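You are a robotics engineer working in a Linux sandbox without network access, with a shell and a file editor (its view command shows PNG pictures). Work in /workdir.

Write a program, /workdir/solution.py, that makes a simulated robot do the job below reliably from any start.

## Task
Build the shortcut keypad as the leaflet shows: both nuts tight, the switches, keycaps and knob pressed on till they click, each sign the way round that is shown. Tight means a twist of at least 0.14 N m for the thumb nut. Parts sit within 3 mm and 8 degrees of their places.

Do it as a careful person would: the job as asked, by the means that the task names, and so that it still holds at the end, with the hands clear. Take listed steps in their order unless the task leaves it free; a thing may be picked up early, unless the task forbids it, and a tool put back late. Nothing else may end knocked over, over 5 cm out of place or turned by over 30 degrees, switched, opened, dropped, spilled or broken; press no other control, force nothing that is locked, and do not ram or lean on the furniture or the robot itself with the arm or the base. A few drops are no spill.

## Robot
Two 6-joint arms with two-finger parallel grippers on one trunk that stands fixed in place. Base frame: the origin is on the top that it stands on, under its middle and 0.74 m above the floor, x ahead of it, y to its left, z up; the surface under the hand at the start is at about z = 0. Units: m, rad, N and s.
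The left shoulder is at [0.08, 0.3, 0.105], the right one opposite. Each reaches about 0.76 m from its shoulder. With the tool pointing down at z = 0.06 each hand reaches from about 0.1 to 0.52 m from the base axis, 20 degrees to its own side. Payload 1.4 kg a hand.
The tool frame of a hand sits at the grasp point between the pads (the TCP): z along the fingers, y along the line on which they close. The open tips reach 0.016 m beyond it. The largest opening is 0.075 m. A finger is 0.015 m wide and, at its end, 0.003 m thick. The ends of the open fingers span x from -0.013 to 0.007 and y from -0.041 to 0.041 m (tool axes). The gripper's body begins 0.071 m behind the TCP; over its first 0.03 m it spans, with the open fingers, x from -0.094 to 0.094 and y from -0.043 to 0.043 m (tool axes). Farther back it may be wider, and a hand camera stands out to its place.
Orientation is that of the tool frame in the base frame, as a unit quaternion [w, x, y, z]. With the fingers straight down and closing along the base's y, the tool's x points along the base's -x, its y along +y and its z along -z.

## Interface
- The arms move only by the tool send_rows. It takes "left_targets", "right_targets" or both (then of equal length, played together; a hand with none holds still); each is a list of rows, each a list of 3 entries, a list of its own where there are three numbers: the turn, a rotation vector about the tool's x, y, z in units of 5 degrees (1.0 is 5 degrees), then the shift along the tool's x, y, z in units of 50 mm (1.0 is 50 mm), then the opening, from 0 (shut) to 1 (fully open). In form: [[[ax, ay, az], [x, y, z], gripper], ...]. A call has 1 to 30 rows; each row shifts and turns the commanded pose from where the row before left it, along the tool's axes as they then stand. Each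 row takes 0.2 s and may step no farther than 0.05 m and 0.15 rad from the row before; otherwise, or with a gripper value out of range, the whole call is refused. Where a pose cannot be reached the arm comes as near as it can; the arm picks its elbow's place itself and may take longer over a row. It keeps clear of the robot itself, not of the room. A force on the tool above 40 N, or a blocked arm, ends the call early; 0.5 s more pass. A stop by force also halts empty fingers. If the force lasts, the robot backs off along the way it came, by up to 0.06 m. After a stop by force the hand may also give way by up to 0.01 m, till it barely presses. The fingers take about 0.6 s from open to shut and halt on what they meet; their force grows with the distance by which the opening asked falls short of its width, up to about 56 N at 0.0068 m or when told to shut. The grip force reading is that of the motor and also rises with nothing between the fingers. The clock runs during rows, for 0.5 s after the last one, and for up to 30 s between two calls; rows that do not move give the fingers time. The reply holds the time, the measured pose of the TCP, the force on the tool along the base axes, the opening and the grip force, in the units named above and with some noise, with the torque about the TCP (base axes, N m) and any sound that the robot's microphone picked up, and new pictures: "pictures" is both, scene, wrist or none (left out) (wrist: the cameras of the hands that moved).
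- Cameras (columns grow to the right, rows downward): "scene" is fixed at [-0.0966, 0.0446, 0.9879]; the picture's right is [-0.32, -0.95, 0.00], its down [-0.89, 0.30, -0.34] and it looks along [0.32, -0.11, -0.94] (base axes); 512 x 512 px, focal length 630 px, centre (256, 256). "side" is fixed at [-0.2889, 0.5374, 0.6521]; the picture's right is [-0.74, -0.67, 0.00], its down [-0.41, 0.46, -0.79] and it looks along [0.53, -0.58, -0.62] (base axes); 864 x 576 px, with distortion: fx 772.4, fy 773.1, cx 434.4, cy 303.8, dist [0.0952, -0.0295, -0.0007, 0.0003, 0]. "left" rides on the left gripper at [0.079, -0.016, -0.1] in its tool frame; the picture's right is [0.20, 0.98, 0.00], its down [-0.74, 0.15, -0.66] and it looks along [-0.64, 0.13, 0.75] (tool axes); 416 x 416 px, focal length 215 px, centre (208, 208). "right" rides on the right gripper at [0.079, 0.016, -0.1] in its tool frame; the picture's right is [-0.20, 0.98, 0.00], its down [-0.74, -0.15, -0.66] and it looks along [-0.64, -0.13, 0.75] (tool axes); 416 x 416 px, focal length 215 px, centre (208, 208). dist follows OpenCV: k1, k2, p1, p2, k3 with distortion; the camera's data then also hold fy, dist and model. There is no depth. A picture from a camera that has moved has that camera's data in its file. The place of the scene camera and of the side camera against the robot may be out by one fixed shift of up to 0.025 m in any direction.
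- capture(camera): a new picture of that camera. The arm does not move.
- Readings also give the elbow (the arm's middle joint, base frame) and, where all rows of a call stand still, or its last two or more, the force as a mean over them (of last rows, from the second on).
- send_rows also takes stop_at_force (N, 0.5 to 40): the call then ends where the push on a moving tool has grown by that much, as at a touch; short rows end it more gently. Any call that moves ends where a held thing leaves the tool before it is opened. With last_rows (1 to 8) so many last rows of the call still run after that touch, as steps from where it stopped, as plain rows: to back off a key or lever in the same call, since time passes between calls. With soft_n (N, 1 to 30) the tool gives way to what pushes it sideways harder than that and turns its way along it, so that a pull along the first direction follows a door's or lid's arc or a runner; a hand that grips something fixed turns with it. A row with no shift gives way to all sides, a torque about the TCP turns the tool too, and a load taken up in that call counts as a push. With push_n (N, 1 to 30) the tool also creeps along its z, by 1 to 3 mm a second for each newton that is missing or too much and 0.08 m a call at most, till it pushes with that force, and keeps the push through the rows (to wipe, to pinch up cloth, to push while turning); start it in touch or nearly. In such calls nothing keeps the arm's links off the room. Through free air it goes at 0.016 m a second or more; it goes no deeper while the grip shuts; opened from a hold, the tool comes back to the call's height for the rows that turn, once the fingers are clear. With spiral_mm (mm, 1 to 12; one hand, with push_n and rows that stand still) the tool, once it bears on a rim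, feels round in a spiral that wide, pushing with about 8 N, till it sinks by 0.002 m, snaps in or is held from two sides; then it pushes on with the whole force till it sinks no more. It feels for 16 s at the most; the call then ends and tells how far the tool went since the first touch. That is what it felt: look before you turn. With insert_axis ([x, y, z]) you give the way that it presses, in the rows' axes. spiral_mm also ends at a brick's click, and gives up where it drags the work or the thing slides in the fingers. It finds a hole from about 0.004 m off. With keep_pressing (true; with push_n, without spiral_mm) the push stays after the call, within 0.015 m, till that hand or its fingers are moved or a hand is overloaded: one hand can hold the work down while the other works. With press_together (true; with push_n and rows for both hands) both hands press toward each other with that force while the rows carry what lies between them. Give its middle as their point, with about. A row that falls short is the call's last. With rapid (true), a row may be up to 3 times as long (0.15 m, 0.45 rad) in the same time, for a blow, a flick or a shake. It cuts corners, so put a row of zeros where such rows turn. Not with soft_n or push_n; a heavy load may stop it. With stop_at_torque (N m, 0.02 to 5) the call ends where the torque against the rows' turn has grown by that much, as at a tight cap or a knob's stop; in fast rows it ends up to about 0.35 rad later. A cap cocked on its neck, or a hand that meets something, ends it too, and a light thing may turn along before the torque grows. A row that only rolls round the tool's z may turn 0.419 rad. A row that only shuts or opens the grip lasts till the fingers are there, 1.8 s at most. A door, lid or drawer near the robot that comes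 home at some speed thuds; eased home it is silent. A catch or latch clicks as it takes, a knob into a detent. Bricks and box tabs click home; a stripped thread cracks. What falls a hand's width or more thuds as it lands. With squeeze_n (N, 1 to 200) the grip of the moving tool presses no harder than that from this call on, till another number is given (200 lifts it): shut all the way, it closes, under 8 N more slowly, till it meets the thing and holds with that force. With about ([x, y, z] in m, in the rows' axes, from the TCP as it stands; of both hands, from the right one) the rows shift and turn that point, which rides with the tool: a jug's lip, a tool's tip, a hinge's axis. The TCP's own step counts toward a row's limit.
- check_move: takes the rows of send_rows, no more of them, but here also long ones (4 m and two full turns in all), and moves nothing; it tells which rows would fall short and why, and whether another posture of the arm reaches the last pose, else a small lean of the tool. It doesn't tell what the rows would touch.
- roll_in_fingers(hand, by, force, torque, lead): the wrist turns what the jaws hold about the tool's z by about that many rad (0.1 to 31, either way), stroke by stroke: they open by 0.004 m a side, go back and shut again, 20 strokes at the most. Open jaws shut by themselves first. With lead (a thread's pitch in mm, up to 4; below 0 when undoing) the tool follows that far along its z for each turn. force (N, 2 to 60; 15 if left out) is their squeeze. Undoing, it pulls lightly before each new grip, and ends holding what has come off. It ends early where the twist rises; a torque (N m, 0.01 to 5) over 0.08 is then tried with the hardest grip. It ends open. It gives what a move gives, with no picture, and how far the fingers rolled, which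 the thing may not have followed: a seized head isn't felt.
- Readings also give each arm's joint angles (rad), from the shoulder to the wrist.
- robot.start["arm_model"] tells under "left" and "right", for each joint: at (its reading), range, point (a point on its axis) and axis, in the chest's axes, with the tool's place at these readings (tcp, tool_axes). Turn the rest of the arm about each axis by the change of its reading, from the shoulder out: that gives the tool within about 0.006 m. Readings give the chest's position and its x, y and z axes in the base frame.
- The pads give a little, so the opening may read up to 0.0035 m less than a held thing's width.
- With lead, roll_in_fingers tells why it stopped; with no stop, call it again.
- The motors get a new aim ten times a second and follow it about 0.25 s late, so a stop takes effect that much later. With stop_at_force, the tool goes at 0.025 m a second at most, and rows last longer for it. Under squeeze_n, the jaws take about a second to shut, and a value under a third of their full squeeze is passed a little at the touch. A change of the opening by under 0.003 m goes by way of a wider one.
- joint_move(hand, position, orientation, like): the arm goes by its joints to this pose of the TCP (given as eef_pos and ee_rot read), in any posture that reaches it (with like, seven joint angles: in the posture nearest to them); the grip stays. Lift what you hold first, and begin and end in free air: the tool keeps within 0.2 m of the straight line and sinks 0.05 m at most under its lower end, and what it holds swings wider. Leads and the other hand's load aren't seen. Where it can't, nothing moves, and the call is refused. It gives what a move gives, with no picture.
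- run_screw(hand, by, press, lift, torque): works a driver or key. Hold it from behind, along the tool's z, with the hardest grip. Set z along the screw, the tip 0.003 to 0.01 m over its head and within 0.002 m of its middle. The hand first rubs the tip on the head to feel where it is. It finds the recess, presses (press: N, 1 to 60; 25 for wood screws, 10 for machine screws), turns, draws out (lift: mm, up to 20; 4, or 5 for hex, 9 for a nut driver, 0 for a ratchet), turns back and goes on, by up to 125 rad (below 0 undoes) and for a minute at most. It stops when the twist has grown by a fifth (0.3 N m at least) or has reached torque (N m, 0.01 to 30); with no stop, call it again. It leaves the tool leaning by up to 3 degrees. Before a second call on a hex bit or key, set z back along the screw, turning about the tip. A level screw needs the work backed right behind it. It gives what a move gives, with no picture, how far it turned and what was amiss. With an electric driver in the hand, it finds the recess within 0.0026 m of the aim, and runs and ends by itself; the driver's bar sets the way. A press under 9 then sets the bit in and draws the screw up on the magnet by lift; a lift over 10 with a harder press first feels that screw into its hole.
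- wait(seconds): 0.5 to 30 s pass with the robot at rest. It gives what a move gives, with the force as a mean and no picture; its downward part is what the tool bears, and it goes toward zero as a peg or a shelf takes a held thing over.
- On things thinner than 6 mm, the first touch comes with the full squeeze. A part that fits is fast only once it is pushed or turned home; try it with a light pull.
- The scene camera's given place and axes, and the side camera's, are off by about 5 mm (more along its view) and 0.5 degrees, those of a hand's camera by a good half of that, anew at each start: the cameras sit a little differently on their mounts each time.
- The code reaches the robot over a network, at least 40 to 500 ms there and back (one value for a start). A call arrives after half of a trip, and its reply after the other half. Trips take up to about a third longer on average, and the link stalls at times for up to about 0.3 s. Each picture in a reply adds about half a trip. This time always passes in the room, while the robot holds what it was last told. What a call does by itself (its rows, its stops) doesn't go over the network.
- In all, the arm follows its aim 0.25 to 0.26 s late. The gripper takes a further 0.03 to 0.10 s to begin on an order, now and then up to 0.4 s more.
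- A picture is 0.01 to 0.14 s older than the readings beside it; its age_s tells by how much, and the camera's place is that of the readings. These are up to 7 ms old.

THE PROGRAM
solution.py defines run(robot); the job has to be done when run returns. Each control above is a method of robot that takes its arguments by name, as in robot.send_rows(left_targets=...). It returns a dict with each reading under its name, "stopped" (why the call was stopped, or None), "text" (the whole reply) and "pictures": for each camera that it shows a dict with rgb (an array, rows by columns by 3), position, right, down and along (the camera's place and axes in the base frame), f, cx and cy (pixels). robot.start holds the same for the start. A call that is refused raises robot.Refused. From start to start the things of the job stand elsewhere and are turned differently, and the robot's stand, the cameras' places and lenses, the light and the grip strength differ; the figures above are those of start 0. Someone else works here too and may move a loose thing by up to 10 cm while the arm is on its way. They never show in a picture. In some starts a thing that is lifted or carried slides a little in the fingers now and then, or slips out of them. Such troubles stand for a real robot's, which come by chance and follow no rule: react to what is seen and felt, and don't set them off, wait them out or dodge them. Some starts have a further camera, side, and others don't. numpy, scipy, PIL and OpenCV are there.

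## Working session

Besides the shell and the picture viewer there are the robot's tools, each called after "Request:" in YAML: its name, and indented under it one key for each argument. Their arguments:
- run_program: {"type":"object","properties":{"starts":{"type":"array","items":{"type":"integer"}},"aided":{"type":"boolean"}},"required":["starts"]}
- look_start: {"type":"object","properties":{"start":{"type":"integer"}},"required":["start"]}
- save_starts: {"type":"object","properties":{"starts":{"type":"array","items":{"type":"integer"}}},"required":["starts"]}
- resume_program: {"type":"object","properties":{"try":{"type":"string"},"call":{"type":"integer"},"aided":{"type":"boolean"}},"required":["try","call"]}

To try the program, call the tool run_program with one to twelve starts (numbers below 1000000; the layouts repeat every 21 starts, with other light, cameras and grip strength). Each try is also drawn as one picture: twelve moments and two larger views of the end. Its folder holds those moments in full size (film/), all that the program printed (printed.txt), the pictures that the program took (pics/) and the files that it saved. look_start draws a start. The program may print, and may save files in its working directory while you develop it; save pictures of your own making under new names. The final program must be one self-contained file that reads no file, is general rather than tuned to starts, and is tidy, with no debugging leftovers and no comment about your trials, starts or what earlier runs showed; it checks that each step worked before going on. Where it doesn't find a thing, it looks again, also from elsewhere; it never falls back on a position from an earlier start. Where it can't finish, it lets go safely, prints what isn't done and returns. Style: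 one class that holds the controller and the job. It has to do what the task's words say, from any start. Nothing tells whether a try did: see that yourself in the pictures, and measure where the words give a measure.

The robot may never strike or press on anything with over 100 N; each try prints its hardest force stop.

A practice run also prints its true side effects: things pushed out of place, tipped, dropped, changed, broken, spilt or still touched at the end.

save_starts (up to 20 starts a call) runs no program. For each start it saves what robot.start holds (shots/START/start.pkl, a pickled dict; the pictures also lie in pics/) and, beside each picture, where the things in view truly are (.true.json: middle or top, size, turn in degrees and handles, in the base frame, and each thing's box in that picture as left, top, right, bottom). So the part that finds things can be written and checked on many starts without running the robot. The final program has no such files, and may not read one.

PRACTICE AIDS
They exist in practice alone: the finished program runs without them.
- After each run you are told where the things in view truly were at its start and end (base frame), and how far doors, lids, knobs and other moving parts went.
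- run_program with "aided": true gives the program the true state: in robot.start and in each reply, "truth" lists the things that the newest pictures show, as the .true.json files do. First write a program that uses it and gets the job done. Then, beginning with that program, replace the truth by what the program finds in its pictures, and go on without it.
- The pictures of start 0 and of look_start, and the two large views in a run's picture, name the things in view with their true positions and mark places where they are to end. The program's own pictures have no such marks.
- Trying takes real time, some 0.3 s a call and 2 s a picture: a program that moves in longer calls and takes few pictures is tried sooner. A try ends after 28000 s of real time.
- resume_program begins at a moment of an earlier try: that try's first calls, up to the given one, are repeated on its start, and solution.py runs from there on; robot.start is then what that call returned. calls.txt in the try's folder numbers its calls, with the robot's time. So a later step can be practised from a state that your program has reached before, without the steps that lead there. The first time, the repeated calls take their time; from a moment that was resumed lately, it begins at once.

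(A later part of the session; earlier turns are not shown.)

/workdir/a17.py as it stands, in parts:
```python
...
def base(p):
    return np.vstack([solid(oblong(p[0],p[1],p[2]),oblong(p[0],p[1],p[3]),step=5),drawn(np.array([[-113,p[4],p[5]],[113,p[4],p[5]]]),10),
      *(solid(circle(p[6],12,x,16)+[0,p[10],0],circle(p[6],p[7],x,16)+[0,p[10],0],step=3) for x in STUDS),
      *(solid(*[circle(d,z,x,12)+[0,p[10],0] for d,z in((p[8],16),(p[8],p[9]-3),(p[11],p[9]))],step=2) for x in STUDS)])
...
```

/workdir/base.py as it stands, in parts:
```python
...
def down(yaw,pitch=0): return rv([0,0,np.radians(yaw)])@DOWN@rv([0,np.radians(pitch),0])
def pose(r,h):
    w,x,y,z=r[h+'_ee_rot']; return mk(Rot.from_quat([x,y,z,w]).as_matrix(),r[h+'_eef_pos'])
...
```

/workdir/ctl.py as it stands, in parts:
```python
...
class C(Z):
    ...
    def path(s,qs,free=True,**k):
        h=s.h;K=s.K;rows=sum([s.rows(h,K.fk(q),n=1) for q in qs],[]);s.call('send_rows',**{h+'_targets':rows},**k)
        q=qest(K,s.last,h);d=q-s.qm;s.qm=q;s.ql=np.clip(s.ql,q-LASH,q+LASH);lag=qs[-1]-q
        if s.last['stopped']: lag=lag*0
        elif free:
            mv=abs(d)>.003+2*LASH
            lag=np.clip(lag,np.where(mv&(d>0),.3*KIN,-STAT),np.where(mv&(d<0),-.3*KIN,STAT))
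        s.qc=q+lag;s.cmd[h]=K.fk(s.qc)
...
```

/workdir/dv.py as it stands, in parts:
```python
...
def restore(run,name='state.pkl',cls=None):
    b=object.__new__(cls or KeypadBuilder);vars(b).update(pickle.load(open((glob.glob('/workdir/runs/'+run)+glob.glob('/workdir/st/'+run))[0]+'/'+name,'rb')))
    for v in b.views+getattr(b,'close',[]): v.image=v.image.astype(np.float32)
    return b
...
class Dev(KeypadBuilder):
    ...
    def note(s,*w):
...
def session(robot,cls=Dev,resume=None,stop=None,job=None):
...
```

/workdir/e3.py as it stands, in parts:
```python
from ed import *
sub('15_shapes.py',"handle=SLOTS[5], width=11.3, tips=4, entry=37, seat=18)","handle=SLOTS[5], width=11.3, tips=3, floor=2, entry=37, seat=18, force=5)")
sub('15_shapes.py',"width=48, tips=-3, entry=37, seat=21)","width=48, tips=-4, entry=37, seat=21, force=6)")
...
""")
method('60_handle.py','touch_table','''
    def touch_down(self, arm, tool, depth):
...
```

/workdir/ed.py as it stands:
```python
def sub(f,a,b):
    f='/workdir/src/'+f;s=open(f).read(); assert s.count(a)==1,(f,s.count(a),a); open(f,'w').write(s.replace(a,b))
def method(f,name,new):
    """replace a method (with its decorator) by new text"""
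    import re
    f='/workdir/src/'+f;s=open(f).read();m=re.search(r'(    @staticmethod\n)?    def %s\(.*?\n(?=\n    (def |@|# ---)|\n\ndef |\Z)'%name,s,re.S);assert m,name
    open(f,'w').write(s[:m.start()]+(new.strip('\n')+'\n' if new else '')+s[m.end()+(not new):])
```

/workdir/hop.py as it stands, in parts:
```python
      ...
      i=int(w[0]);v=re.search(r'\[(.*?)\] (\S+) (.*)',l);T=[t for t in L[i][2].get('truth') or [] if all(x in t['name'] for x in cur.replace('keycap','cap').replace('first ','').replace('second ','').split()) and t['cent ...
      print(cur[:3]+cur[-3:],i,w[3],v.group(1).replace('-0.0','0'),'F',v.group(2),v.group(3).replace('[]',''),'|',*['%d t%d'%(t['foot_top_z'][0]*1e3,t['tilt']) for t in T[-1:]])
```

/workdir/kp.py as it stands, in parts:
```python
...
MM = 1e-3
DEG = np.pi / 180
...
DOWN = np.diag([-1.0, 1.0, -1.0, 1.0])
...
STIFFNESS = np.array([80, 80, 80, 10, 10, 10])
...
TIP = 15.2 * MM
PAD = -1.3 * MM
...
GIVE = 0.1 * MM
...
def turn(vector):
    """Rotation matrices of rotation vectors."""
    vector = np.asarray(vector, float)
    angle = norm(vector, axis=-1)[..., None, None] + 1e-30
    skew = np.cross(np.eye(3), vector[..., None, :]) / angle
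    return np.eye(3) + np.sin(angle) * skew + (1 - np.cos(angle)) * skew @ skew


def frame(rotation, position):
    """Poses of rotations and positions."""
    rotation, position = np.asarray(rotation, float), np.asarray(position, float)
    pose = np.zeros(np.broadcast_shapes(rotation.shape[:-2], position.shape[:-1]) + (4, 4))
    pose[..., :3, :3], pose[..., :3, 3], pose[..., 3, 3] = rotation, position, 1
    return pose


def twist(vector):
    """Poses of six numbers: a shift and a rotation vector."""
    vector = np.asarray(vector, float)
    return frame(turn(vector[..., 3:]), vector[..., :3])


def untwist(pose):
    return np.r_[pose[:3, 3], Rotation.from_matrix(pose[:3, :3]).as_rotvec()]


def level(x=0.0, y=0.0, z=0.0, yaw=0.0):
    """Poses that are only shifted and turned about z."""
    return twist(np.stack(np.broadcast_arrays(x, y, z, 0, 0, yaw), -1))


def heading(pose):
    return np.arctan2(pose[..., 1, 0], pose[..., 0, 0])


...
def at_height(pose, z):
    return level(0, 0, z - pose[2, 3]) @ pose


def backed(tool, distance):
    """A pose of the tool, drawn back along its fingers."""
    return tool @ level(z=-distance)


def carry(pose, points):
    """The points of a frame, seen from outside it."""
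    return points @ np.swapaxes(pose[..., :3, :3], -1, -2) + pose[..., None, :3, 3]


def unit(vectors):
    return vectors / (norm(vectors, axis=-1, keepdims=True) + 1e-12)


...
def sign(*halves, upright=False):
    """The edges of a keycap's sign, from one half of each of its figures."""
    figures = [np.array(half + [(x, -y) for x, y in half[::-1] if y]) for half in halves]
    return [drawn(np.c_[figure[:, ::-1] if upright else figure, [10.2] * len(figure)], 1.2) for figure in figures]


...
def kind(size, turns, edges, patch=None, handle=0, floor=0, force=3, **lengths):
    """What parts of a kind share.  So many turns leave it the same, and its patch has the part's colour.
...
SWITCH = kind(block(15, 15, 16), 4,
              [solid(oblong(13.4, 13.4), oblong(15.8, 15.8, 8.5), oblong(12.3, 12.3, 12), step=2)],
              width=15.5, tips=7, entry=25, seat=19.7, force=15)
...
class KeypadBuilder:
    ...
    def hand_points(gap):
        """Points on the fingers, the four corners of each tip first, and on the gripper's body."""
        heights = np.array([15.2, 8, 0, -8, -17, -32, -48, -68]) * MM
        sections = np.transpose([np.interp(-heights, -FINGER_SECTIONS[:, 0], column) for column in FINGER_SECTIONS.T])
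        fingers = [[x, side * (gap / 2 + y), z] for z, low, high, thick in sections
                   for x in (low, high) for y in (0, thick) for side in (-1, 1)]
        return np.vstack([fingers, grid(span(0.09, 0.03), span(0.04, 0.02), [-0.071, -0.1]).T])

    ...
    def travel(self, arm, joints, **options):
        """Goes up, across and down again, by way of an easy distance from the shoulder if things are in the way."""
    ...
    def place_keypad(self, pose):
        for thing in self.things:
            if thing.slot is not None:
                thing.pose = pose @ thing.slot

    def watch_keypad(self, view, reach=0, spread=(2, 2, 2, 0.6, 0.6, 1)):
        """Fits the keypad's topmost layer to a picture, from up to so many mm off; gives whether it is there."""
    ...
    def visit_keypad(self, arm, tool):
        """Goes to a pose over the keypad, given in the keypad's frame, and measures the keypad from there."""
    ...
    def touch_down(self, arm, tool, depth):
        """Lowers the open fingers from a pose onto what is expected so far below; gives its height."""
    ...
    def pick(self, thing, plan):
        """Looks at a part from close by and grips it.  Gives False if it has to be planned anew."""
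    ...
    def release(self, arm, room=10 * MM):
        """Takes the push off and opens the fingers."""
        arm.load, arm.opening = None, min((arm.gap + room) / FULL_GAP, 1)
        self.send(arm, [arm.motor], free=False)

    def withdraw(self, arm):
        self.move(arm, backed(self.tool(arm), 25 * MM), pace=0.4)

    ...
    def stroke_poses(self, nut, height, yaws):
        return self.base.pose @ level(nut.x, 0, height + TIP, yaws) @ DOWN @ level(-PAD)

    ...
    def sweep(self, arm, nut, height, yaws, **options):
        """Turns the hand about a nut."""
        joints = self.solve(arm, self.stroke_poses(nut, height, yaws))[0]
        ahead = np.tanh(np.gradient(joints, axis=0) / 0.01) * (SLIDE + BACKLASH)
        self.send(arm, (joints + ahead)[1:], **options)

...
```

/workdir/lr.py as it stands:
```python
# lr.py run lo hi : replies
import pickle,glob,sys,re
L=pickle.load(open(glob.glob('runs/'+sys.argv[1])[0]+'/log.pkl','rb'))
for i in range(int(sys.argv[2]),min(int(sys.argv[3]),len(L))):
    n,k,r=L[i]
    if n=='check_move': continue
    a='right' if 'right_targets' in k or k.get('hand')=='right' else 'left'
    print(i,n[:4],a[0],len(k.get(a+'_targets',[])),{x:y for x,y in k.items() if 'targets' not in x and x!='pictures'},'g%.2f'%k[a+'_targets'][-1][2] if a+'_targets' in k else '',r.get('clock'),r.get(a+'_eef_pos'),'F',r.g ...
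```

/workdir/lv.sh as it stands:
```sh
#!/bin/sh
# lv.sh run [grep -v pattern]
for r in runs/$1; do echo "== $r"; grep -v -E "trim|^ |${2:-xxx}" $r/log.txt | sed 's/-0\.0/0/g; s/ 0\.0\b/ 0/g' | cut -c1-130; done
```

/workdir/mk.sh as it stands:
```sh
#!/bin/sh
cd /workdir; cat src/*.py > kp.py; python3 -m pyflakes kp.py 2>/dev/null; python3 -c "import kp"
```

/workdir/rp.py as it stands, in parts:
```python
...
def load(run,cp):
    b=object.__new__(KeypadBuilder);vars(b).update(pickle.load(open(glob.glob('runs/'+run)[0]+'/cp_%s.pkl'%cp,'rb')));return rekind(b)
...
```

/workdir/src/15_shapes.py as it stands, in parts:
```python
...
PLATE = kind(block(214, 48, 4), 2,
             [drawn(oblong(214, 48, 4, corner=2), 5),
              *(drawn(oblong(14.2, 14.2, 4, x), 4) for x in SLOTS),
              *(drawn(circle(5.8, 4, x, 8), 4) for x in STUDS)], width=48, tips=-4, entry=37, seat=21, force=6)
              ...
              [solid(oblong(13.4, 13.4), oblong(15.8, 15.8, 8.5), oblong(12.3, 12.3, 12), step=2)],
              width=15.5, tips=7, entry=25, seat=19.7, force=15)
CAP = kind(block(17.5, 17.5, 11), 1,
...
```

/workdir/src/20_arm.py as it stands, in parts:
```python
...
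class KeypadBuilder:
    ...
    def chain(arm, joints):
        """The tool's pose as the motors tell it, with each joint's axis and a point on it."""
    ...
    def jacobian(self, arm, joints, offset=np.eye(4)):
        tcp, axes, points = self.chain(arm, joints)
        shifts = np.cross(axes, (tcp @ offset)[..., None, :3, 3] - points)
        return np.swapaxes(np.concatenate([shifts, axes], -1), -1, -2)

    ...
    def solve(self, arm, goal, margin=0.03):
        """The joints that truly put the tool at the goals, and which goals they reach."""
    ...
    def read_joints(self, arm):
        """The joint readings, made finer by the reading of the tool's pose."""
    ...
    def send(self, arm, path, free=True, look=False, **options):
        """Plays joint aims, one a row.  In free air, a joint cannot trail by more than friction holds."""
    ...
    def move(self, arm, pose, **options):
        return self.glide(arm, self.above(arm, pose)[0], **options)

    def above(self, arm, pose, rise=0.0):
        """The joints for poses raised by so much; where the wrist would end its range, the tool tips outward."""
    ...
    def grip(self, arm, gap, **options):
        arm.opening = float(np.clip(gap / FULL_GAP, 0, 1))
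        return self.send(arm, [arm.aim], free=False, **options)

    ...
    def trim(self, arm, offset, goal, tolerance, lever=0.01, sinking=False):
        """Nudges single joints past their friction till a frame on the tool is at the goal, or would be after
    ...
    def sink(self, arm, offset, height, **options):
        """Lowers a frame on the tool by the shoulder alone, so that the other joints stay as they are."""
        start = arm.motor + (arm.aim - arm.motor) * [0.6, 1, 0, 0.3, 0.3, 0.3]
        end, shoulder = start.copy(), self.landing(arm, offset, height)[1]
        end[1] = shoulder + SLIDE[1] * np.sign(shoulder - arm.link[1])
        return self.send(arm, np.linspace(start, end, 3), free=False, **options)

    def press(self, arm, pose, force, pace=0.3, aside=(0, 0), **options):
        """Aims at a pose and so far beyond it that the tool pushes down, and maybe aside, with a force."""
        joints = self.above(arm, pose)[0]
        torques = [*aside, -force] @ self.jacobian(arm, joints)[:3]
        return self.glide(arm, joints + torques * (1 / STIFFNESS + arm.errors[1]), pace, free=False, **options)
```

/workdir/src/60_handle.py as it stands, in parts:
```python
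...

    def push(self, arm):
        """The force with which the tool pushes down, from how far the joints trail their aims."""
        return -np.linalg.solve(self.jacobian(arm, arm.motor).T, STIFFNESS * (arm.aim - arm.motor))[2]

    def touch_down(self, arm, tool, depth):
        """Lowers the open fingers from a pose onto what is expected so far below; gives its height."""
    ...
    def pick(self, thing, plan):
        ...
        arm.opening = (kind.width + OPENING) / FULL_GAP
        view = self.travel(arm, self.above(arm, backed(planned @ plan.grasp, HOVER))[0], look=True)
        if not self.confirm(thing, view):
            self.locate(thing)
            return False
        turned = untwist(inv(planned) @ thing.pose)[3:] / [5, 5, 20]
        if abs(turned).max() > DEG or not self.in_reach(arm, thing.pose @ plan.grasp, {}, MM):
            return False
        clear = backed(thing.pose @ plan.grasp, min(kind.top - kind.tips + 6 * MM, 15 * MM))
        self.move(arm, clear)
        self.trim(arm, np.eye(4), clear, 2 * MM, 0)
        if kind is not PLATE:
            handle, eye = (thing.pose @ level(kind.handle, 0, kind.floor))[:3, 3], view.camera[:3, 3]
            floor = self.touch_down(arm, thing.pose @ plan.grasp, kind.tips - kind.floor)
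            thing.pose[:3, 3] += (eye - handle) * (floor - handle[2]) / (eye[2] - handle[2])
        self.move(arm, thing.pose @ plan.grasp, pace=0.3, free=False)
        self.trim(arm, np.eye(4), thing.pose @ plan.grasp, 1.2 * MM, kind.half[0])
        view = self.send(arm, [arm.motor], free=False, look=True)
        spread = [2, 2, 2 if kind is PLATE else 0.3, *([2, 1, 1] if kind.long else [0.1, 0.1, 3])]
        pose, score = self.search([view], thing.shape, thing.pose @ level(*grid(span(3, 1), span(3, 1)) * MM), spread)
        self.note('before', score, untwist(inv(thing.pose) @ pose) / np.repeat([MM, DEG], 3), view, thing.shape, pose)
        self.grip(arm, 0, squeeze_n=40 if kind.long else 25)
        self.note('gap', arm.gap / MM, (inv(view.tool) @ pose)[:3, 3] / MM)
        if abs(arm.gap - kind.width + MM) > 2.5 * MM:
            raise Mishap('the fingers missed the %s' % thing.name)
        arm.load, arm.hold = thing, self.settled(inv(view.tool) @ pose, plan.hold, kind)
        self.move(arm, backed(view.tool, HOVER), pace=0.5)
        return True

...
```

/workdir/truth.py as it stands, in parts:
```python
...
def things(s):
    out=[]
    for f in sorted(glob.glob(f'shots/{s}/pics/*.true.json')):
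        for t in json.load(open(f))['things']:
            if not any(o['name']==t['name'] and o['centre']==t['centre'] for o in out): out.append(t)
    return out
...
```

View /workdir/view/a.png

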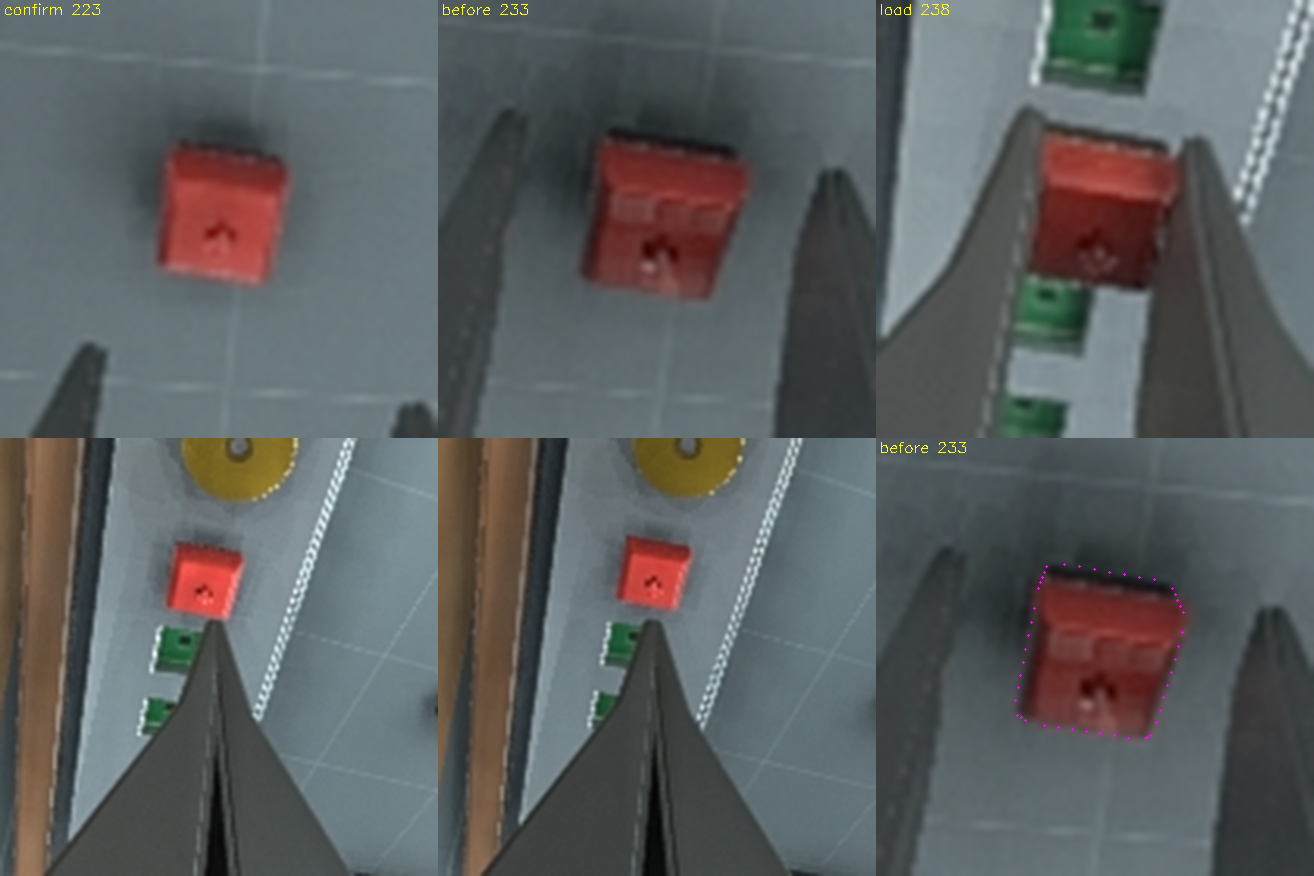

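```bash
cd /workdir; python3 - <<'E'
import pickle,glob,re
for run in ['043_start64','043_start65','043_start68']:
  L=pickle.load(open('runs/'+run+'/log.pkl','rb'));notes={}
  for l in open('runs/'+run+'/log.txt'):
    w=l.split()
    if len(w)>2 and w[2] in('checkpoint','pressed','eased','left','sunk','draw'): notes.setdefault(int(w[0]),[]).append(w[2] if w[2]!='checkpoint' else '\n ['+' '.join(w[3:])+']')
  out=[]
  for i,(n,k,r) in enumerate(L):
    a='right' if 'right_targets' in k else 'left'
    if r.get('heard'): out.append('%d %s(%s F%.0f g%.0f)'%(i,r['heard'],notes.get(i,[''])[0][:7].strip(),r[a+'_wrist_force'][2],r[a+'_finger_gap']*1e3))
    out+=[x for x in notes.get(i,[]) if '[' in x and ('switch' in x or 'cap' in x or 'knob' in x)]
  print(run,' '.join(out))
E
grep -h draw runs/043_start6[458]/log.txt | cut -c1-100; grep -i -o -E ".{60}(click|snap|pop).{80}" <(python3 -c "
import pickle,glob
L=pickle.load(open(glob.glob('/workdir/runs/045*')[0]+'/log.pkl','rb'))
print(L[97][2]['text'].replace('\n',' '));print(L[103][2]['text'].replace('\n',' '))") | head
```

```text
043_start64 
 [red switch] 864 snap(pressed F7 g15) 866 pop( F9 g24) 
 [blue switch] 893 snap(sunk F3 g14) 896 pop( F-0 g25) 
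 [yellow switch] 1117 snap(pressed F18 g15) 1118 pop(eased F2 g15) 
 [green switch] 
 [brown switch] 1205 snap( F2 g15) 1215 pop( F1 g25) 
 [teal keycap] 1270 snap( F0 g18) 
 [orange keycap] 1303 snap(sunk F3 g18) 
 [purple keycap] 1332 snap(sunk F2 g18) 
 [pink keycap] 1361 snap(pressed F15 g17) 
 [cream keycap] 1395 snap(pressed F15 g18) 
 [knob] 1424 snap(pressed F16 g21)
043_start65 
 [red switch] 
 [blue switch] 512 snap(sunk F0 g15) 
 [yellow switch] 
 [green switch] 
 [brown switch] 714 snap(sunk F4 g15) 716 pop(eased F5 g15) 717 snap( F1 g25) 
 [teal keycap] 
 [orange keycap] 952 snap(pressed F16 g17) 
 [purple keycap] 1030 snap( F0 g17) 1105 snap(pressed F16 g17) 
 [pink keycap] 1184 snap(sunk F0 g17) 
 [cream keycap] 1255 snap(sunk F0 g18) 
 [knob] 1317 snap(pressed F13 g21)
043_start68 
 [red switch] 
 [blue switch] 394 snap(sunk F-1 g14) 397 pop( F-0 g25) 
 [yellow switch] 
 [green switch] 
 [brown switch] 
 [teal keycap] 565 snap(sunk F2 g17) 
 [orange keycap] 610 snap(sunk F4 g17) 611 pop, snap(pressed F14 g17) 
 [purple keycap] 660 snap( F5 g17) 668 snap(pressed F20 g18) 670 pop( F4 g28) 
 [pink keycap]
600 848s draw [0.0 -1.0 2.0 10.0 12.0 16.0 23.0 24.0 39.0] 19.8
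806 1178s draw [0.0 10.0 21.0 22.0 28.0 40.0] 20.8
200 352s draw [0.0 12.0 15.0 29.0 36.0] 20.5
373 599s draw [0.0 16.0 18.0 23.0 24.0 31.0 19.0 9.0 7.0 12.0 32.0 49.0] 19.8
217 380s draw [0.0 18.0 26.0 28.0 30.0 30.0 33.0] 20.8
312 538s draw [0.0 15.0 16.0 32.0 29.0] 20.7
```

```bash
cd /workdir; cat > x1.py <<'E'
from dv import *
def tr(b,name):
    t=[t for t in b.reply['truth'] if name in t['name']]
    return '%s z%d-%d t%d'%(np.array(t[0]['centre'][:2])*1e3,*np.array(t[0]['foot_top_z'])*1e3,t[0]['tilt']) if t else '?'
def sync(b):
    for a in b.arms:
        a.motor=b.read_joints(a);a.aim=a.motor.copy();a.link=a.motor.copy()
    b.busy=b.arms[0]
def T(b,x,z): return b.base.pose@level(x,0,z+TIP,0)@DOWN@level(-PAD)
def feel(b,arm,x):
    arm.opening=.4
    v=b.visit_keypad(arm,inv(b.base.pose)@T(b,x,.05));b.move(arm,T(b,x,.029))
    z=b.touch_down(arm,T(b,x,.029),.004);p=(b.base.pose@[x,0,.025,1])[:3];eye=v.camera[:3,3]
    b.note('felt',(z-p[2])/MM)
    b.place_keypad(frame(np.eye(3),(eye-p)*(z-p[2])/(eye[2]-p[2]))@b.base.pose)
    v=b.move(arm,T(b,x,.045),look=True);b.watch_keypad(v,0,PIN)
PIN=(2,2,.2,.3,.1,1)
def visit(b,arm,tool):
    v=b.travel(arm,b.above(arm,b.base.pose@tool)[0],look=True);b.watch_keypad(v,0,PIN);b.watch_keypad(v,0,PIN)
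def say(b,arm,w,thing):
    p=inv(b.base.pose)@b.tool(arm)@level(PAD,0,TIP)
    b.note(w,(p[:3,3]-[thing.x,0,0])/MM,b.reply['left_wrist_force'][2],b.sounds,tr(b,thing.name.split()[0]));b.sounds=[]
def tip(b,arm,thing,top,steps):
    arm.opening=0
    visit(b,arm,inv(b.base.pose)@T(b,thing.x,.052))
    b.move(arm,T(b,thing.x,top+.004));b.trim(arm,np.eye(4),T(b,thing.x,top+.004),.7*MM,0);say(b,arm,'over',thing)
    for dz,f in steps:
        b.press(arm,T(b,thing.x,top+dz*MM),f,pace=.15);say(b,arm,'tip %d %d'%(dz,f),thing)
def insert(b,arm,thing):
    plan=b.plan(thing);slot=inv(b.base.pose)@plan.goal
    assert b.pick(thing,plan);b.grip(arm,0,squeeze_n=40)
    visit(b,arm,at_height(slot,.052)@inv(arm.hold))
    d=unit(np.array([1.,1]))*(thing.kind is SWITCH);e=thing.kind.entry/MM
    def P(off,z,th): return b.base.pose@twist([thing.x+d[0]*off*MM,d[1]*off*MM,z*MM,-d[1]*th*DEG,d[0]*th*DEG,0])@level(yaw=heading(slot))
    def s(w): b.note(w,untwist(inv(slot)@inv(b.base.pose)@b.tool(arm)@arm.hold)/np.repeat([MM,DEG],3),b.reply['left_wrist_force'][2],b.sounds,tr(b,thing.name.split()[0]));b.sounds=[]
    v=b.move(arm,P(-2.4,e+6,9)@inv(arm.hold),look=True);thing.pose=v.tool@arm.hold;b.watch_keypad(v,0,PIN)
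    b.trim(arm,arm.hold,P(-2.4,e,9),.5*MM,.008,sinking=True);s('hover')
    b.sink(arm,arm.hold,P(0,e-3,0)[2,3]);s('touch')
    if thing.kind is SWITCH:
        w=b.base.pose[:2,:2]@d
        b.press(arm,P(0,23,9)@inv(arm.hold),1.5,aside=3*w);s('slide')
        b.press(arm,P(0,22,0)@inv(arm.hold),1,aside=.5*w);s('upright')
    b.release(arm);s('released');thing.slot=slot;b.withdraw(arm);s('left')
def pull(b,arm,thing,z,F):
    tool=T(b,thing.x,z)
    arm.opening=.35;b.move(arm,backed(tool,.02));b.move(arm,tool);b.trim(arm,np.eye(4),tool,.8*MM,0)
    b.grip(arm,0,squeeze_n=15);say(b,arm,'gripped %.1f'%(arm.gap/MM),thing);t=b.tool(arm)
    for f in F:
        b.press(arm,t,-f);say(b,arm,'pull %d'%f,thing)
        if b.tool(arm)[2,3]>t[2,3]+.002: break
    b.press(arm,t,0);say(b,arm,'back',thing);b.release(arm);say(b,arm,'released',thing);b.withdraw(arm)
E
cat > solution.py <<'E'
import sys;sys.path.insert(0,'/workdir')
from x1 import *
def job(b):
    sync(b);arm=b.arms[0];red,brown,teal=b.things[5],b.things[9],b.things[10]
    S=[(0,0),(-2,0),(-3,1),(-3,4),(-3,8),(-3,15),(-3,8),(-3,4),(-3,1),(-2,0),(0,0),(3,0),(12,0)]
    for t in (red,brown):
        feel(b,arm,t.x);insert(b,arm,t);tip(b,arm,t,.035,S)
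        pull(b,arm,t,.026,[4,7,10,13,16,20])
    feel(b,arm,red.x);tip(b,arm,red,.035,[(-3,1),(-3,25),(-3,1),(12,0)])
    insert(b,arm,teal);tip(b,arm,teal,.043,S)
    pull(b,arm,teal,.035,[4,7,10,13,16,20])
def run(robot): session(robot,resume=('043_start68','second_nut'),job=job)
E
```

```text
(no output)
```

Request:
resume_program:
  try: "043_start68"
  call: 398
  aided: true

```text
start 68: the program ran to its end; ended at 749 s after 78 calls; force stops 0; side effects: none; picture: runs/046_start68/film.png
truly, at the start (base frame, m): keypad base middle [0.226, 0.323, 0.019], turned -85.0 degrees; circuit board middle [0.166, 0.101, 0.009], turned -148.0 degrees; switch plate middle [0.44, 0.339, 0.012], turned -89.0 degrees; thumb nut middle [0.312, 0.394, 0.007], turned -63.0 degrees; thumb nut middle [0.329, 0.445, 0.007], turned 32.0 degrees; red key switch middle [0.363, 0.407, 0.008], turned 175.0 degrees; blue key switch middle [0.269, 0.542, 0.008], turned 44.0 degrees; yellow key switch middle [0.028, 0.488, 0.008], turned 165.0 degrees; green key switch middle [0.416, 0.571, 0.008], turned -122.0 degrees; brown key switch middle [0.143, 0.243, 0.008], turned 34.0 degrees; teal keycap middle [0.381, 0.151, 0.006], turned -118.0 degrees; orange keycap middle [0.413, 0.023, 0.006], turned 80.0 degrees; purple keycap middle [0.302, 0.027, 0.006], turned -105.0 degrees; pink keycap middle [0.11, 0.376, 0.006], turned 3.0 degrees; cream keycap middle [0.435, 0.146, 0.006], turned -101.0 degrees; knurled knob middle [0.336, 0.145, 0.009], turned -81.0 degrees
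truly, at the end (base frame, m): keypad base middle [0.227, 0.323, 0.019], turned -83.0 degrees; circuit board middle [0.234, 0.324, 0.027], turned -83.0 degrees; switch plate middle [0.234, 0.324, 0.023], turned -83.0 degrees; thumb nut middle [0.207, 0.17, 0.01], turned -169.0 degrees; thumb nut middle [0.222, 0.418, 0.032], turned 2.0 degrees; red key switch middle [0.227, 0.384, 0.027], turned 97.0 degrees; blue key switch middle [0.269, 0.542, 0.008], turned 44.0 degrees; yellow key switch middle [0.028, 0.488, 0.008], turned 165.0 degrees; green key switch middle [0.416, 0.571, 0.008], turned -122.0 degrees; brown key switch middle [0.143, 0.243, 0.008], turned 34.0 degrees; teal keycap middle [0.381, 0.151, 0.006], turned -118.0 degrees; pink keycap middle [0.11, 0.376, 0.006], turned 3.0 degrees; cream keycap middle [0.435, 0.146, 0.006], turned -101.0 degrees; knurled knob middle [0.336, 0.145, 0.009], turned -81.0 degrees; amplifier chassis middle [0.31, -0.42, 0.054], turned -90.0 degrees; brass nut middle [0.225, -0.205, 0.007], turned -90.0 degrees
EXC AssertionError()
cpu 7
```

```bash
cd /workdir; ./lv.sh '046*' 'keypad|load|table|before|confirm' | cut -d' ' -f1,3-
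```

```text
==
223 felt 04
226 plan red switch left True 3.1 0.00 2 [223.8 383.2]
242 gap 14.8 [-0.5 -0.3 21.0]
250 hover [1.5 1.8 11.5 5.7 6.5 0.9] -0.70 [] [229. 385.] z30-49 t8
251 touch [-1.8 2.9 4.8 5.6 9.3 0.9] 7.0 [] [226. 386.] z23-43 t10
252 slide [1.6 -2.1 3.1 5.3 6.6 0.1] 1.8 [] [228. 383.] z22-41 t8
253 upright [1.4 -1.2 1.8 -0.5 0 0] 0.70 [] [227. 384.] z22-38 t1
254 released [0.6 -0.5 1.3 -0.5 0.3 0] -0.10 [] [227. 384.] z21-37 t0
255 left [0.7 0 25.1 -0.6 0.6 0.1] -1.1 [] [227. 384.] z21-37 t0
260 over [-0.4 0.3 38.9] -0.20 [] [227. 384.] z21-37 t0
261 tip 0 0 [-1.4 1.8 36.2] 0.90 [] [227. 384.] z21-36 t0
262 tip -2 0 [-1.0 2.2 35.9] 2.0 [] [227. 384.] z21-36 t1
263 tip -3 1 [-0.7 2.0 34.7] 3.6 ['snap'] [227. 384.] z20-35 t0
264 tip -3 4 [-0.6 2.0 34.7] 6.0 [] [227. 384.] z20-35 t0
265 tip -3 8 [-0.3 2.0 34.2] 13.0 [] [227. 384.] z20-35 t0
266 tip -3 15 [0.4 1.3 33.2] 15.0 [] [227. 384.] z20-35 t0
267 tip -3 8 [-0.1 2.0 34.2] 12.5 [] [227. 384.] z20-35 t0
268 tip -3 4 [-0.2 2.1 34.5] 8.8 [] [227. 384.] z20-35 t0
269 tip -3 1 [-0.9 2.2 34.9] 4.1 [] [227. 384.] z20-35 t0
270 tip -2 0 [-1.1 2.0 35.0] 3.5 [] [227. 384.] z20-35 t0
271 tip 0 0 [-1.1 1.6 35.0] 1.0 [] [227. 384.] z20-35 t0
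272 tip 3 0 [-0.8 0.2 36.7] -0.30 ['pop'] [227. 384.] z20-35 t0
273 tip 12 0 [-0.7 0.2 44.7] -1.1 [] [227. 384.] z20-35 t0
279 gripped 14.6 [-0.3 0 25.9] -0.30 [] [227. 384.] z20-35 t0
280 pull 4 [-1.1 0 27.6] -0.50 [] [227. 384.] z21-37 t0
281 pull 7 [-1.3 0.3 28.8] -1.2 [] [227. 384.] z22-38 t0
282 back [-0.6 -0.1 25.9] -0.80 ['snap'] [227. 384.] z20-35 t0
283 released [-0.3 -0.3 25.2] -0.30 ['pop'] [227. 384.] z20-35 t0
288 felt 0.72
295 plan brown switch left False 10.3 1.0 6 [360.0 60.0]
Traceback recent call last):
AssertionError
```

```bash
cd /workdir; cat >> x1.py <<'E'
def test(b,arm,thing,f=5):
    arm.opening=0
    visit(b,arm,inv(b.base.pose)@T(b,thing.x,.048))
    b.move(arm,T(b,thing.x,.039));b.trim(arm,np.eye(4),T(b,thing.x,.039),1*MM,0)
    b.sink(arm,np.eye(4),T(b,thing.x,.032)[2,3]);b.press(arm,T(b,thing.x,.034),f);a=list(b.sounds)
    b.move(arm,T(b,thing.x,.047),pace=.2);b.note('TEST',thing.x/MM,a,b.sounds,tr(b,thing.name.split()[0]));b.sounds=[]
def turn_nut(b,arm,nut,deg):
    arm.opening=.45;y=0
    b.move(arm,b.stroke_poses(nut,.05,y));b.move(arm,b.stroke_poses(nut,.029,y));b.grip(arm,0,squeeze_n=40);tw=[]
    for a in np.arange(0,deg,np.sign(deg)*6.):
        b.sweep(arm,nut,.028,(a+np.sign(deg)*np.array([0,3,6]))*DEG,free=False);tw.append(b.reply['left_ft_torque'][2]*100)
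    b.release(arm,12*MM);b.withdraw(arm)
    b.note('NUT',deg,np.array(tw),[t['yaw'] for t in b.reply['truth'] if t['name']=='thumb nut' and t['centre'][2]>.02],b.sounds);b.sounds=[]
E
cat > solution.py <<'E'
import sys;sys.path.insert(0,'/workdir')
from x1 import *
def job(b):
    sync(b);arm=b.arms[0];red,blue,nut=b.things[5],b.things[6],b.things[3]
    blue.x=.036
    for t in (red,blue):
        feel(b,arm,t.x);insert(b,arm,t);test(b,arm,t)
    for d in (18,12,12,30,-30,-18,-18):
        turn_nut(b,arm,nut,d);test(b,arm,red)
    test(b,arm,blue)
def run(robot): session(robot,resume=('043_start68','second_nut'),job=job)
E
```

```text
(no output)
```

Request:
resume_program:
  try: "043_start68"
  call: 398
  aided: true

```text
start 68: the program ran to its end; ended at 680 s after 20 calls; force stops 0; side effects: kp switch red is still touched; picture: runs/047_start68/film.png
truly, at the start (base frame, m): keypad base middle [0.226, 0.323, 0.019], turned -85.0 degrees; circuit board middle [0.166, 0.101, 0.009], turned -148.0 degrees; switch plate middle [0.44, 0.339, 0.012], turned -89.0 degrees; thumb nut middle [0.312, 0.394, 0.007], turned -63.0 degrees; thumb nut middle [0.329, 0.445, 0.007], turned 32.0 degrees; red key switch middle [0.363, 0.407, 0.008], turned 175.0 degrees; blue key switch middle [0.269, 0.542, 0.008], turned 44.0 degrees; yellow key switch middle [0.028, 0.488, 0.008], turned 165.0 degrees; green key switch middle [0.416, 0.571, 0.008], turned -122.0 degrees; brown key switch middle [0.143, 0.243, 0.008], turned 34.0 degrees; teal keycap middle [0.381, 0.151, 0.006], turned -118.0 degrees; orange keycap middle [0.413, 0.023, 0.006], turned 80.0 degrees; purple keycap middle [0.302, 0.027, 0.006], turned -105.0 degrees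; pink keycap middle [0.11, 0.376, 0.006], turned 3.0 degrees; cream keycap middle [0.435, 0.146, 0.006], turned -101.0 degrees; knurled knob middle [0.336, 0.145, 0.009], turned -81.0 degrees
truly, at the end (base frame, m): keypad base middle [0.227, 0.323, 0.019], turned -83.0 degrees; circuit board middle [0.234, 0.324, 0.027], turned -83.0 degrees; switch plate middle [0.234, 0.324, 0.023], turned -83.0 degrees; thumb nut middle [0.207, 0.17, 0.01], turned -169.0 degrees; thumb nut middle [0.222, 0.418, 0.032], turned 2.0 degrees; red key switch middle [0.363, 0.408, 0.008], turned 176.0 degrees; blue key switch middle [0.269, 0.542, 0.008], turned 44.0 degrees; yellow key switch middle [0.028, 0.488, 0.008], turned 165.0 degrees; green key switch middle [0.416, 0.571, 0.008], turned -122.0 degrees; brown key switch middle [0.143, 0.243, 0.008], turned 34.0 degrees; teal keycap middle [0.381, 0.151, 0.006], turned -118.0 degrees; orange keycap middle [0.413, 0.023, 0.006], turned 80.0 degrees; purple keycap middle [0.302, 0.027, 0.006], turned -105.0 degrees; pink keycap middle [0.11, 0.376, 0.006], turned 3.0 degrees; cream keycap middle [0.435, 0.146, 0.006], turned -101.0 degrees; knurled knob middle [0.336, 0.145, 0.009], turned -81.0 degrees
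EXC Mishap('the fingers missed the red switch')
cpu 3
```

```bash
cd /workdir; ./lv.sh '047*' 'keypad|load|table|before|confirm' | cut -d' ' -f1,3-
```

```text
==
223 felt -0.34
226 plan red switch left True 3.1 0.00 2 [223.6 383.2]
239 gap 3.2 [2.8 -0.6 25.5]
Traceback recent call last):
kp.Mishap: fingers missed the red switch
```

```bash
cd /workdir; cat runs/047*/log.txt | head -30 | cut -c1-140; python3 lr.py '047*' 10 21 | cut -c1-170 | sed "s/{'rapid': False}//"
```

```text
221 658s keypad 0.46 [-1.0 1.5 -0.1 0.5 -0.1 1.5] #0
223 661s table 24.5 7.3
223 661s felt -0.34
224 662s keypad 0.42 [-0.0 -0.3 0.4 0.2 -0.0 -0.0] #1
226 662s plan red switch left True 3.1 0.00 2 [223.6 383.2]
228 667s confirm red switch 0.44 [0.5 -1.4 -0.0] #2
230 668s   trim [3.8 1.5 1.4 7.1] [-1.2 4.4 -13.9 0.0 0.0 0.0] [-3.9 13.5 1.3 -2.8 1.6 10.7]
231 669s   trim [2.1 -0.0 0.4 3.8] [2.0 3.3 -6.9 0.0 0.0 0.0] [0.3 3.1 -11.6 -0.6 2.7 4.2]
232 670s   trim [-1.4 -1.2 -2.1 3.8] [2.2 3.9 4.7 0.0 0.0 0.0] [-1.7 1.3 -3.9 -0.3 0.4 1.2]
233 672s table 0.19 8.0
234 673s   trim [0.0 -0.1 2.8 -4.2] [0.4 -11.4 3.1 0.0 0.0 0.0] [2.0 -21.0 4.5 0.6 7.5 0.7]
235 674s   trim [-2.1 -0.4 -0.2 -2.3] [-0.6 -4.3 7.7 0.0 0.0 0.0] [0.7 -21.8 7.2 -1.1 2.5 1.0]
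236 675s   trim [-2.9 -0.6 -2.0 -2.8] [-0.9 0.9 8.8 0.0 0.0 0.0] [1.7 -17.7 11.7 1.6 1.2 -0.2]
237 676s   trim [-1.6 0.4 -2.0 -2.3] [-2.5 4.5 3.1 0.0 0.0 0.0] [2.7 -6.2 16.9 -5.7 3.7 0.5]
238 677s before 0.44 [-0.7 0.3 -0.3 -0.0 0.0 -1.2] #3
239 680s gap 3.2 [2.8 -0.6 25.5]
Traceback (most recent call last):
  File "/workdir/dv.py", line 51, in session
    try: (job or cls.build)(b)
         ~~~~~~~~~~~~~~~~~~^^^
  File "solution.py", line 7, in job
    feel(b,arm,t.x);insert(b,arm,t);test(b,arm,t)
                    ~~~~~~^^^^^^^^^
  File "/workdir/x1.py", line 31, in insert
    assert b.pick(thing,plan);b.grip(arm,0,squeeze_n=40)
           ~~~~~~^^^^^^^^^^^^
  File "/workdir/kp.py", line 1173, in pick
    raise Mishap('the fingers missed the %s' % thing.name)
kp.Mishap: the fingers missed the red switch
11 send l 1  g0.41 668.4 [0.358, 0.4064, 0.0356] F [0.0, -0.3, 0.8] T [-0.01, 0.04, -0.02] 0.0301 0.1  
12 send l 1 {} g0.41 669.3 [0.3597, 0.408, 0.0366] F [-1.6, -0.7, -0.8] T [0.01, 0.0, -0.02] 0.0301 0.1  
13 send l 1 {} g0.41 670.2 [0.3634, 0.4085, 0.0391] F [-2.5, -1.1, -0.6] T [-0.02, 0.02, -0.02] 0.0301 0.1  
14 send l 4  g0.41 671.8 [0.3647, 0.407, 0.0154] F [-0.1, -0.7, 7.8] T [0.13, -0.03, -0.02] 0.0301 0.0  
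15 send l 2  g0.41 672.9 [0.3616, 0.4068, 0.0202] F [-0.5, -0.6, 0.1] T [-0.02, 0.01, 0.03] 0.0301 0.0  
16 send l 1 {} g0.41 673.9 [0.3638, 0.407, 0.0232] F [-1.3, -0.1, -0.6] T [0.0, -0.01, 0.03] 0.0301 0.0  
17 send l 1 {} g0.41 674.8 [0.3645, 0.4074, 0.025] F [1.8, 0.3, -0.6] T [-0.01, -0.03, 0.01] 0.0301 0.0  
18 send l 1 {} g0.41 675.7 [0.363, 0.4068, 0.025] F [-0.8, 0.1, 0.0] T [0.02, -0.02, 0.04] 0.0301 0.1  
19 send l 2 {} g0.41 676.8 [0.3648, 0.4078, 0.0261] F [-0.1, 0.1, 0.6] T [0.0, 0.02, 0.0] 0.0301 0.0  
20 send l 1 {'squeeze_n': 25} g0.00 679.7 [0.3658, 0.4077, 0.0284] F [-0.5, -0.4, 0.7] T [-0.01, -0.03, -0.02] 0.0032 24.2  
```

```bash
cd /workdir; cat > a26.py <<'E'
from dv import *
import matplotlib
E
cat > a26.py <<'E'
from dv import *
run=sys.argv[1]
L=pickle.load(open('runs/%s/log.pkl'%run,'rb'));b=restore(run)
def pose(r,n):
    w,x,y,z=r[n+'_ee_rot'];return frame(Rotation.from_quat([x,y,z,w]).as_matrix(),r[n+'_eef_pos'])
for arm in b.arms:
    n=arm.name;b.reply=L[0][2];C=b.chain(arm,b.read_joints(arm))[0];D=[];seg=0
    for i,(f,k,r) in enumerate(L):
        if f!='send_rows' or n+'_targets' not in k: continue
        for a,s,g in k[n+'_targets']: C=C@frame(turn(np.array(a)*5*DEG),np.array(s)*.05)
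        b.reply=r;q=b.read_joints(arm)
        if r['stopped'] or any('out of reach' in x for x in r): C=b.chain(arm,q)[0];seg+=1;continue
        qc=q.copy()
        for _ in range(4):
            P=b.chain(arm,qc)[0];e=np.r_[C[:3,3]-P[:3,3],Rotation.from_matrix(C[:3,:3]@P[:3,:3].T).as_rotvec()];qc+=np.linalg.solve(b.jacobian(arm,qc),e)
        tau=-b.jacobian(arm,q).T@np.r_[r[n+'_wrist_force'],r[n+'_ft_torque']]
        D.append([i,seg,*(qc-q)*1e3,*tau/STIFFNESS*1e3,*q])
    D=np.array(D)
    if len(D)<50: continue
    print(n,len(D),'segs',seg,[int(D[D[:,1]==s][0,0]) for s in np.unique(D[:,1])])
    s=np.bincount(D[:,1].astype(int)).argmax();E=D[D[:,1]==s]
    for j in range(6):
        x,y=E[:,2+j],E[:,8+j];p=np.polyfit(x,y,1);print(j,'lag sd %.1f tau sd %.1f slope %.2f off %.1f resid %.1f  diff-resid %.1f'%(x.std(),y.std(),*p,(y-np.polyval(p,x)).std(),1.48*np.median(abs(np.diff(y-x)))/1.41))
    for r in E[40:62]: print(int(r[0]),r[2:8].round(),r[8:14].round())
E
python3 a26.py 043_start68
```

```text
left 598 segs 5 [1, 209, 306, 528, 623, 716]
0 lag sd 5.9 tau sd 2.3 slope 0.05 off -0.2 resid 2.3  diff-resid 4.0
1 lag sd 10.8 tau sd 9.4 slope 0.62 off 0.4 resid 6.5  diff-resid 3.6
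2 lag sd 12.3 tau sd 10.0 slope 0.66 off 0.6 resid 5.7  diff-resid 5.0
3 lag sd 10.9 tau sd 22.7 slope 0.65 off 3.4 resid 21.6  diff-resid 19.7
4 lag sd 13.2 tau sd 17.8 slope 0.97 off -1.0 resid 12.2  diff-resid 11.3
5 lag sd 7.0 tau sd 5.6 slope 0.38 off -0.1 resid 5.0  diff-resid 4.9
351 [  4.  -5. -11.   2.  -1.   2.] [  1.  -2.  -4. -11.   5.  -5.]
352 [ 12.  -3.  10. -14.   8.   5.] [  1.  -0.  -1. -12.  -5.  -0.]
353 [ 13.   3. -10.  -9.   2.   4.] [-0. -0. -2. -8. -1. -1.]
354 [13.  2. -5. -9.  1.  6.] [-0. -0. -2. -2.  2. -2.]
355 [14.  2. -5. -9.  1.  6.] [ 1. -2. -3. -4. -4. -3.]
356 [14.  2. -5. -9.  1.  6.] [-1. -1. -1.  6. 12.  0.]
357 [  9.  24.   2. -11.  -2.   1.] [ -2.   7.   8. -17.  -4.  -1.]
358 [  6.  25.  52. -12. -66.   2.] [  2.  28.  44.  23. -74.   1.]
359 [  7.   3.   1.  -8. -10.   1.] [  3.   3.  -1. -36. -18.  -7.]
360 [  5.   3.   1. -18.  -3.   2.] [ 0.  1.  3.  9. -2. -1.]
361 [ 11.  -4. -10.   0.  -1.   9.] [  4.  -2.  -7. -26. -16.  -5.]
365 [ 0. 19. -2. -8. -9.  6.] [  1.   3.   2.   3. -10.   0.]
367 [  1.  19.  -3.  -8. -11.   2.] [  4.   2.   6.  27. -24.   6.]
368 [  5.  17. -14.  -6.  -6.   4.] [ -0.  -2.  -4. -15.   3.  -7.]
369 [  2.  24.  24. -32. -16.  -2.] [ -3.  29.  22.   6. -21.   2.]
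370 [  2.  -6. -13.  -1.   7.  -3.] [ -0.  -3.  -6. -21.   7.  -4.]
371 [  1.  -1. -15.  -2.   0.   0.] [-1. -2. -1.  4.  4.  1.]
372 [  1.   1. -13.  -2.  -3.   1.] [ -4.  -1.  -5. -32.  19.  -6.]
373 [ 4.  1. -4. -0. -4.  1.] [  2.   1.  -2. -18.  -6.  -5.]
374 [ 5.  2. -5.  1. -4.  1.] [-3.  6.  7. 14.  6.  0.]
375 [  7. -13.  -4.  -3.  -4.   0.] [-5. -7. -4. 14. 28.  2.]
377 [ 10.   1.  11. -20.   4.  -7.] [-2.  1.  6. 32.  4.  6.]
```

```bash
cd /workdir; python3 - <<'E'
import pickle,glob,numpy as np
np.set_printoptions(precision=1,suppress=True)
for run in sorted(glob.glob('runs/043*')+glob.glob('runs/037*')+glob.glob('runs/040*')):
  try: L=pickle.load(open(run+'/log.pkl','rb'))
  except Exception: continue
  D=[];last={}
  for n,k,r in L:
    if n!='send_rows': continue
    a='right' if 'right_targets' in k else 'left';p=r[a+'_eef_pos']
    if a in last and .062<p[2]<.09 and not r['stopped']: D.append([p[2]-last[a][2],r[a+'_wrist_force'][2],np.hypot(p[0]-.08,abs(p[1])-.3)])
    last[a]=p
  D=np.array(D)
  if len(D)<30: continue
  d=D[D[:,0]<-.003];u=D[D[:,0]>.003]
  print(run[5:],'down',len(d),np.percentile(d[:,1],[0,10,50,90,100]),'up',np.percentile(u[:,1],[0,10,50,90,100]))
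E
```

```text
040_start66 down 6 [-1.  -0.6  0.   0.8  0.9] up [-1.6 -1.4 -0.5  0.4  0.5]
043_start64 down 17 [-1.5 -0.4  0.5  5.6  6.9] up [-1.4 -1.1 -0.1  0.8  1.4]
043_start65 down 14 [-1.6 -0.5  0.3  1.1  1.4] up [-1.6 -1.  -0.3  0.6  1.4]
043_start67 down 24 [-1.2 -0.9  0.1  0.9  1.1] up [-2.5 -1.8 -0.8  0.1  0.7]
043_start68 down 7 [-0.2  0.3  0.8  1.2  1.6] up [-1.7 -1.3 -0.1  0.5  0.9]
```

```bash
cd /workdir; python3 - <<'E'
from ed import *
method('60_handle.py','push','''
    def push(self, arm):
        """The force with which the tool pushes down."""
        return self.reply[arm.name + '_wrist_force'][2]
''')
method('60_handle.py','touch_down','''
    def tips(self, arm):
        """A frame on the tool at the lowest corner of its fingers."""
        corners = self.hand_points(arm.gap)[:8]
        return level(*corners[carry(self.tool(arm), corners)[:, 2].argmin()])

    def touch_down(self, arm, height):
        """Lowers the fingers onto what is expected at a height; gives its true height."""
        tips = self.tips(arm)
        for beyond in np.array([7, 12, 17, 22]) * MM:
            self.sink(arm, tips, height - beyond)
            if self.push(arm) > 3.5:
                break
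        felt = (self.tool(arm) @ tips)[2, 3] + GIVE * self.push(arm)
        self.note('table', height / MM, felt / MM, self.push(arm))
        return felt
''')
sub('60_handle.py','''        clear = backed(thing.pose @ plan.grasp, min(kind.top - kind.tips + 6 * MM, 15 * MM))
        self.move(arm, clear)
        self.trim(arm, np.eye(4), clear, 2 * MM, 0)
        if kind is not PLATE:
            handle, eye = (thing.pose @ level(kind.handle, 0, kind.floor))[:3, 3], view.camera[:3, 3]
            floor = self.touch_down(arm, thing.pose @ plan.grasp, kind.tips - kind.floor)
            thing.pose[:3, 3] += (eye - handle) * (floor - handle[2]) / (eye[2] - handle[2])
        self.move(arm, thing.pose @ plan.grasp, pace=0.3, free=False)
        self.trim(arm, np.eye(4), thing.pose @ plan.grasp, 1.2 * MM, kind.half[0])
        view = self.send(arm, [arm.motor], free=False, look=True)
''','''        clear = backed(thing.pose @ plan.grasp, min(kind.top - kind.tips + 6 * MM, 15 * MM))
        self.move(arm, clear)
        self.trim(arm, np.eye(4), clear, 2 * MM, 0)
        self.move(arm, backed(thing.pose @ plan.grasp, 4 * MM), pace=0.3)
        self.trim(arm, np.eye(4), thing.pose @ plan.grasp, 1.2 * MM, kind.half[0], sinking=True)
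        if kind is not PLATE:
            handle, eye = (thing.pose @ level(kind.handle, 0, kind.floor))[:3, 3], view.camera[:3, 3]
            floor = self.touch_down(arm, handle[2])
            thing.pose[:3, 3] += (eye - handle) * (floor - handle[2]) / (eye[2] - handle[2])
        height = (thing.pose @ plan.grasp)[2, 3]
        for _ in range(4):
            view = self.sink(arm, np.eye(4), height, look=True)
            self.note('height', (view.tool - thing.pose @ plan.grasp)[:3, 3] / MM, self.push(arm))
            if abs(view.tool[2, 3] - height) < 1.8 * MM:
                break
''')
sub('15_shapes.py','width=15.5, tips=7,','width=15.5, tips=5,')
E
./mk.sh; sed -i 's/z=b.touch_down(arm,T(b,x,.029),.004)/z=b.touch_down(arm,(b.base.pose@[x,0,.025,1])[2])/' x1.py
```

```text
(no output)
```

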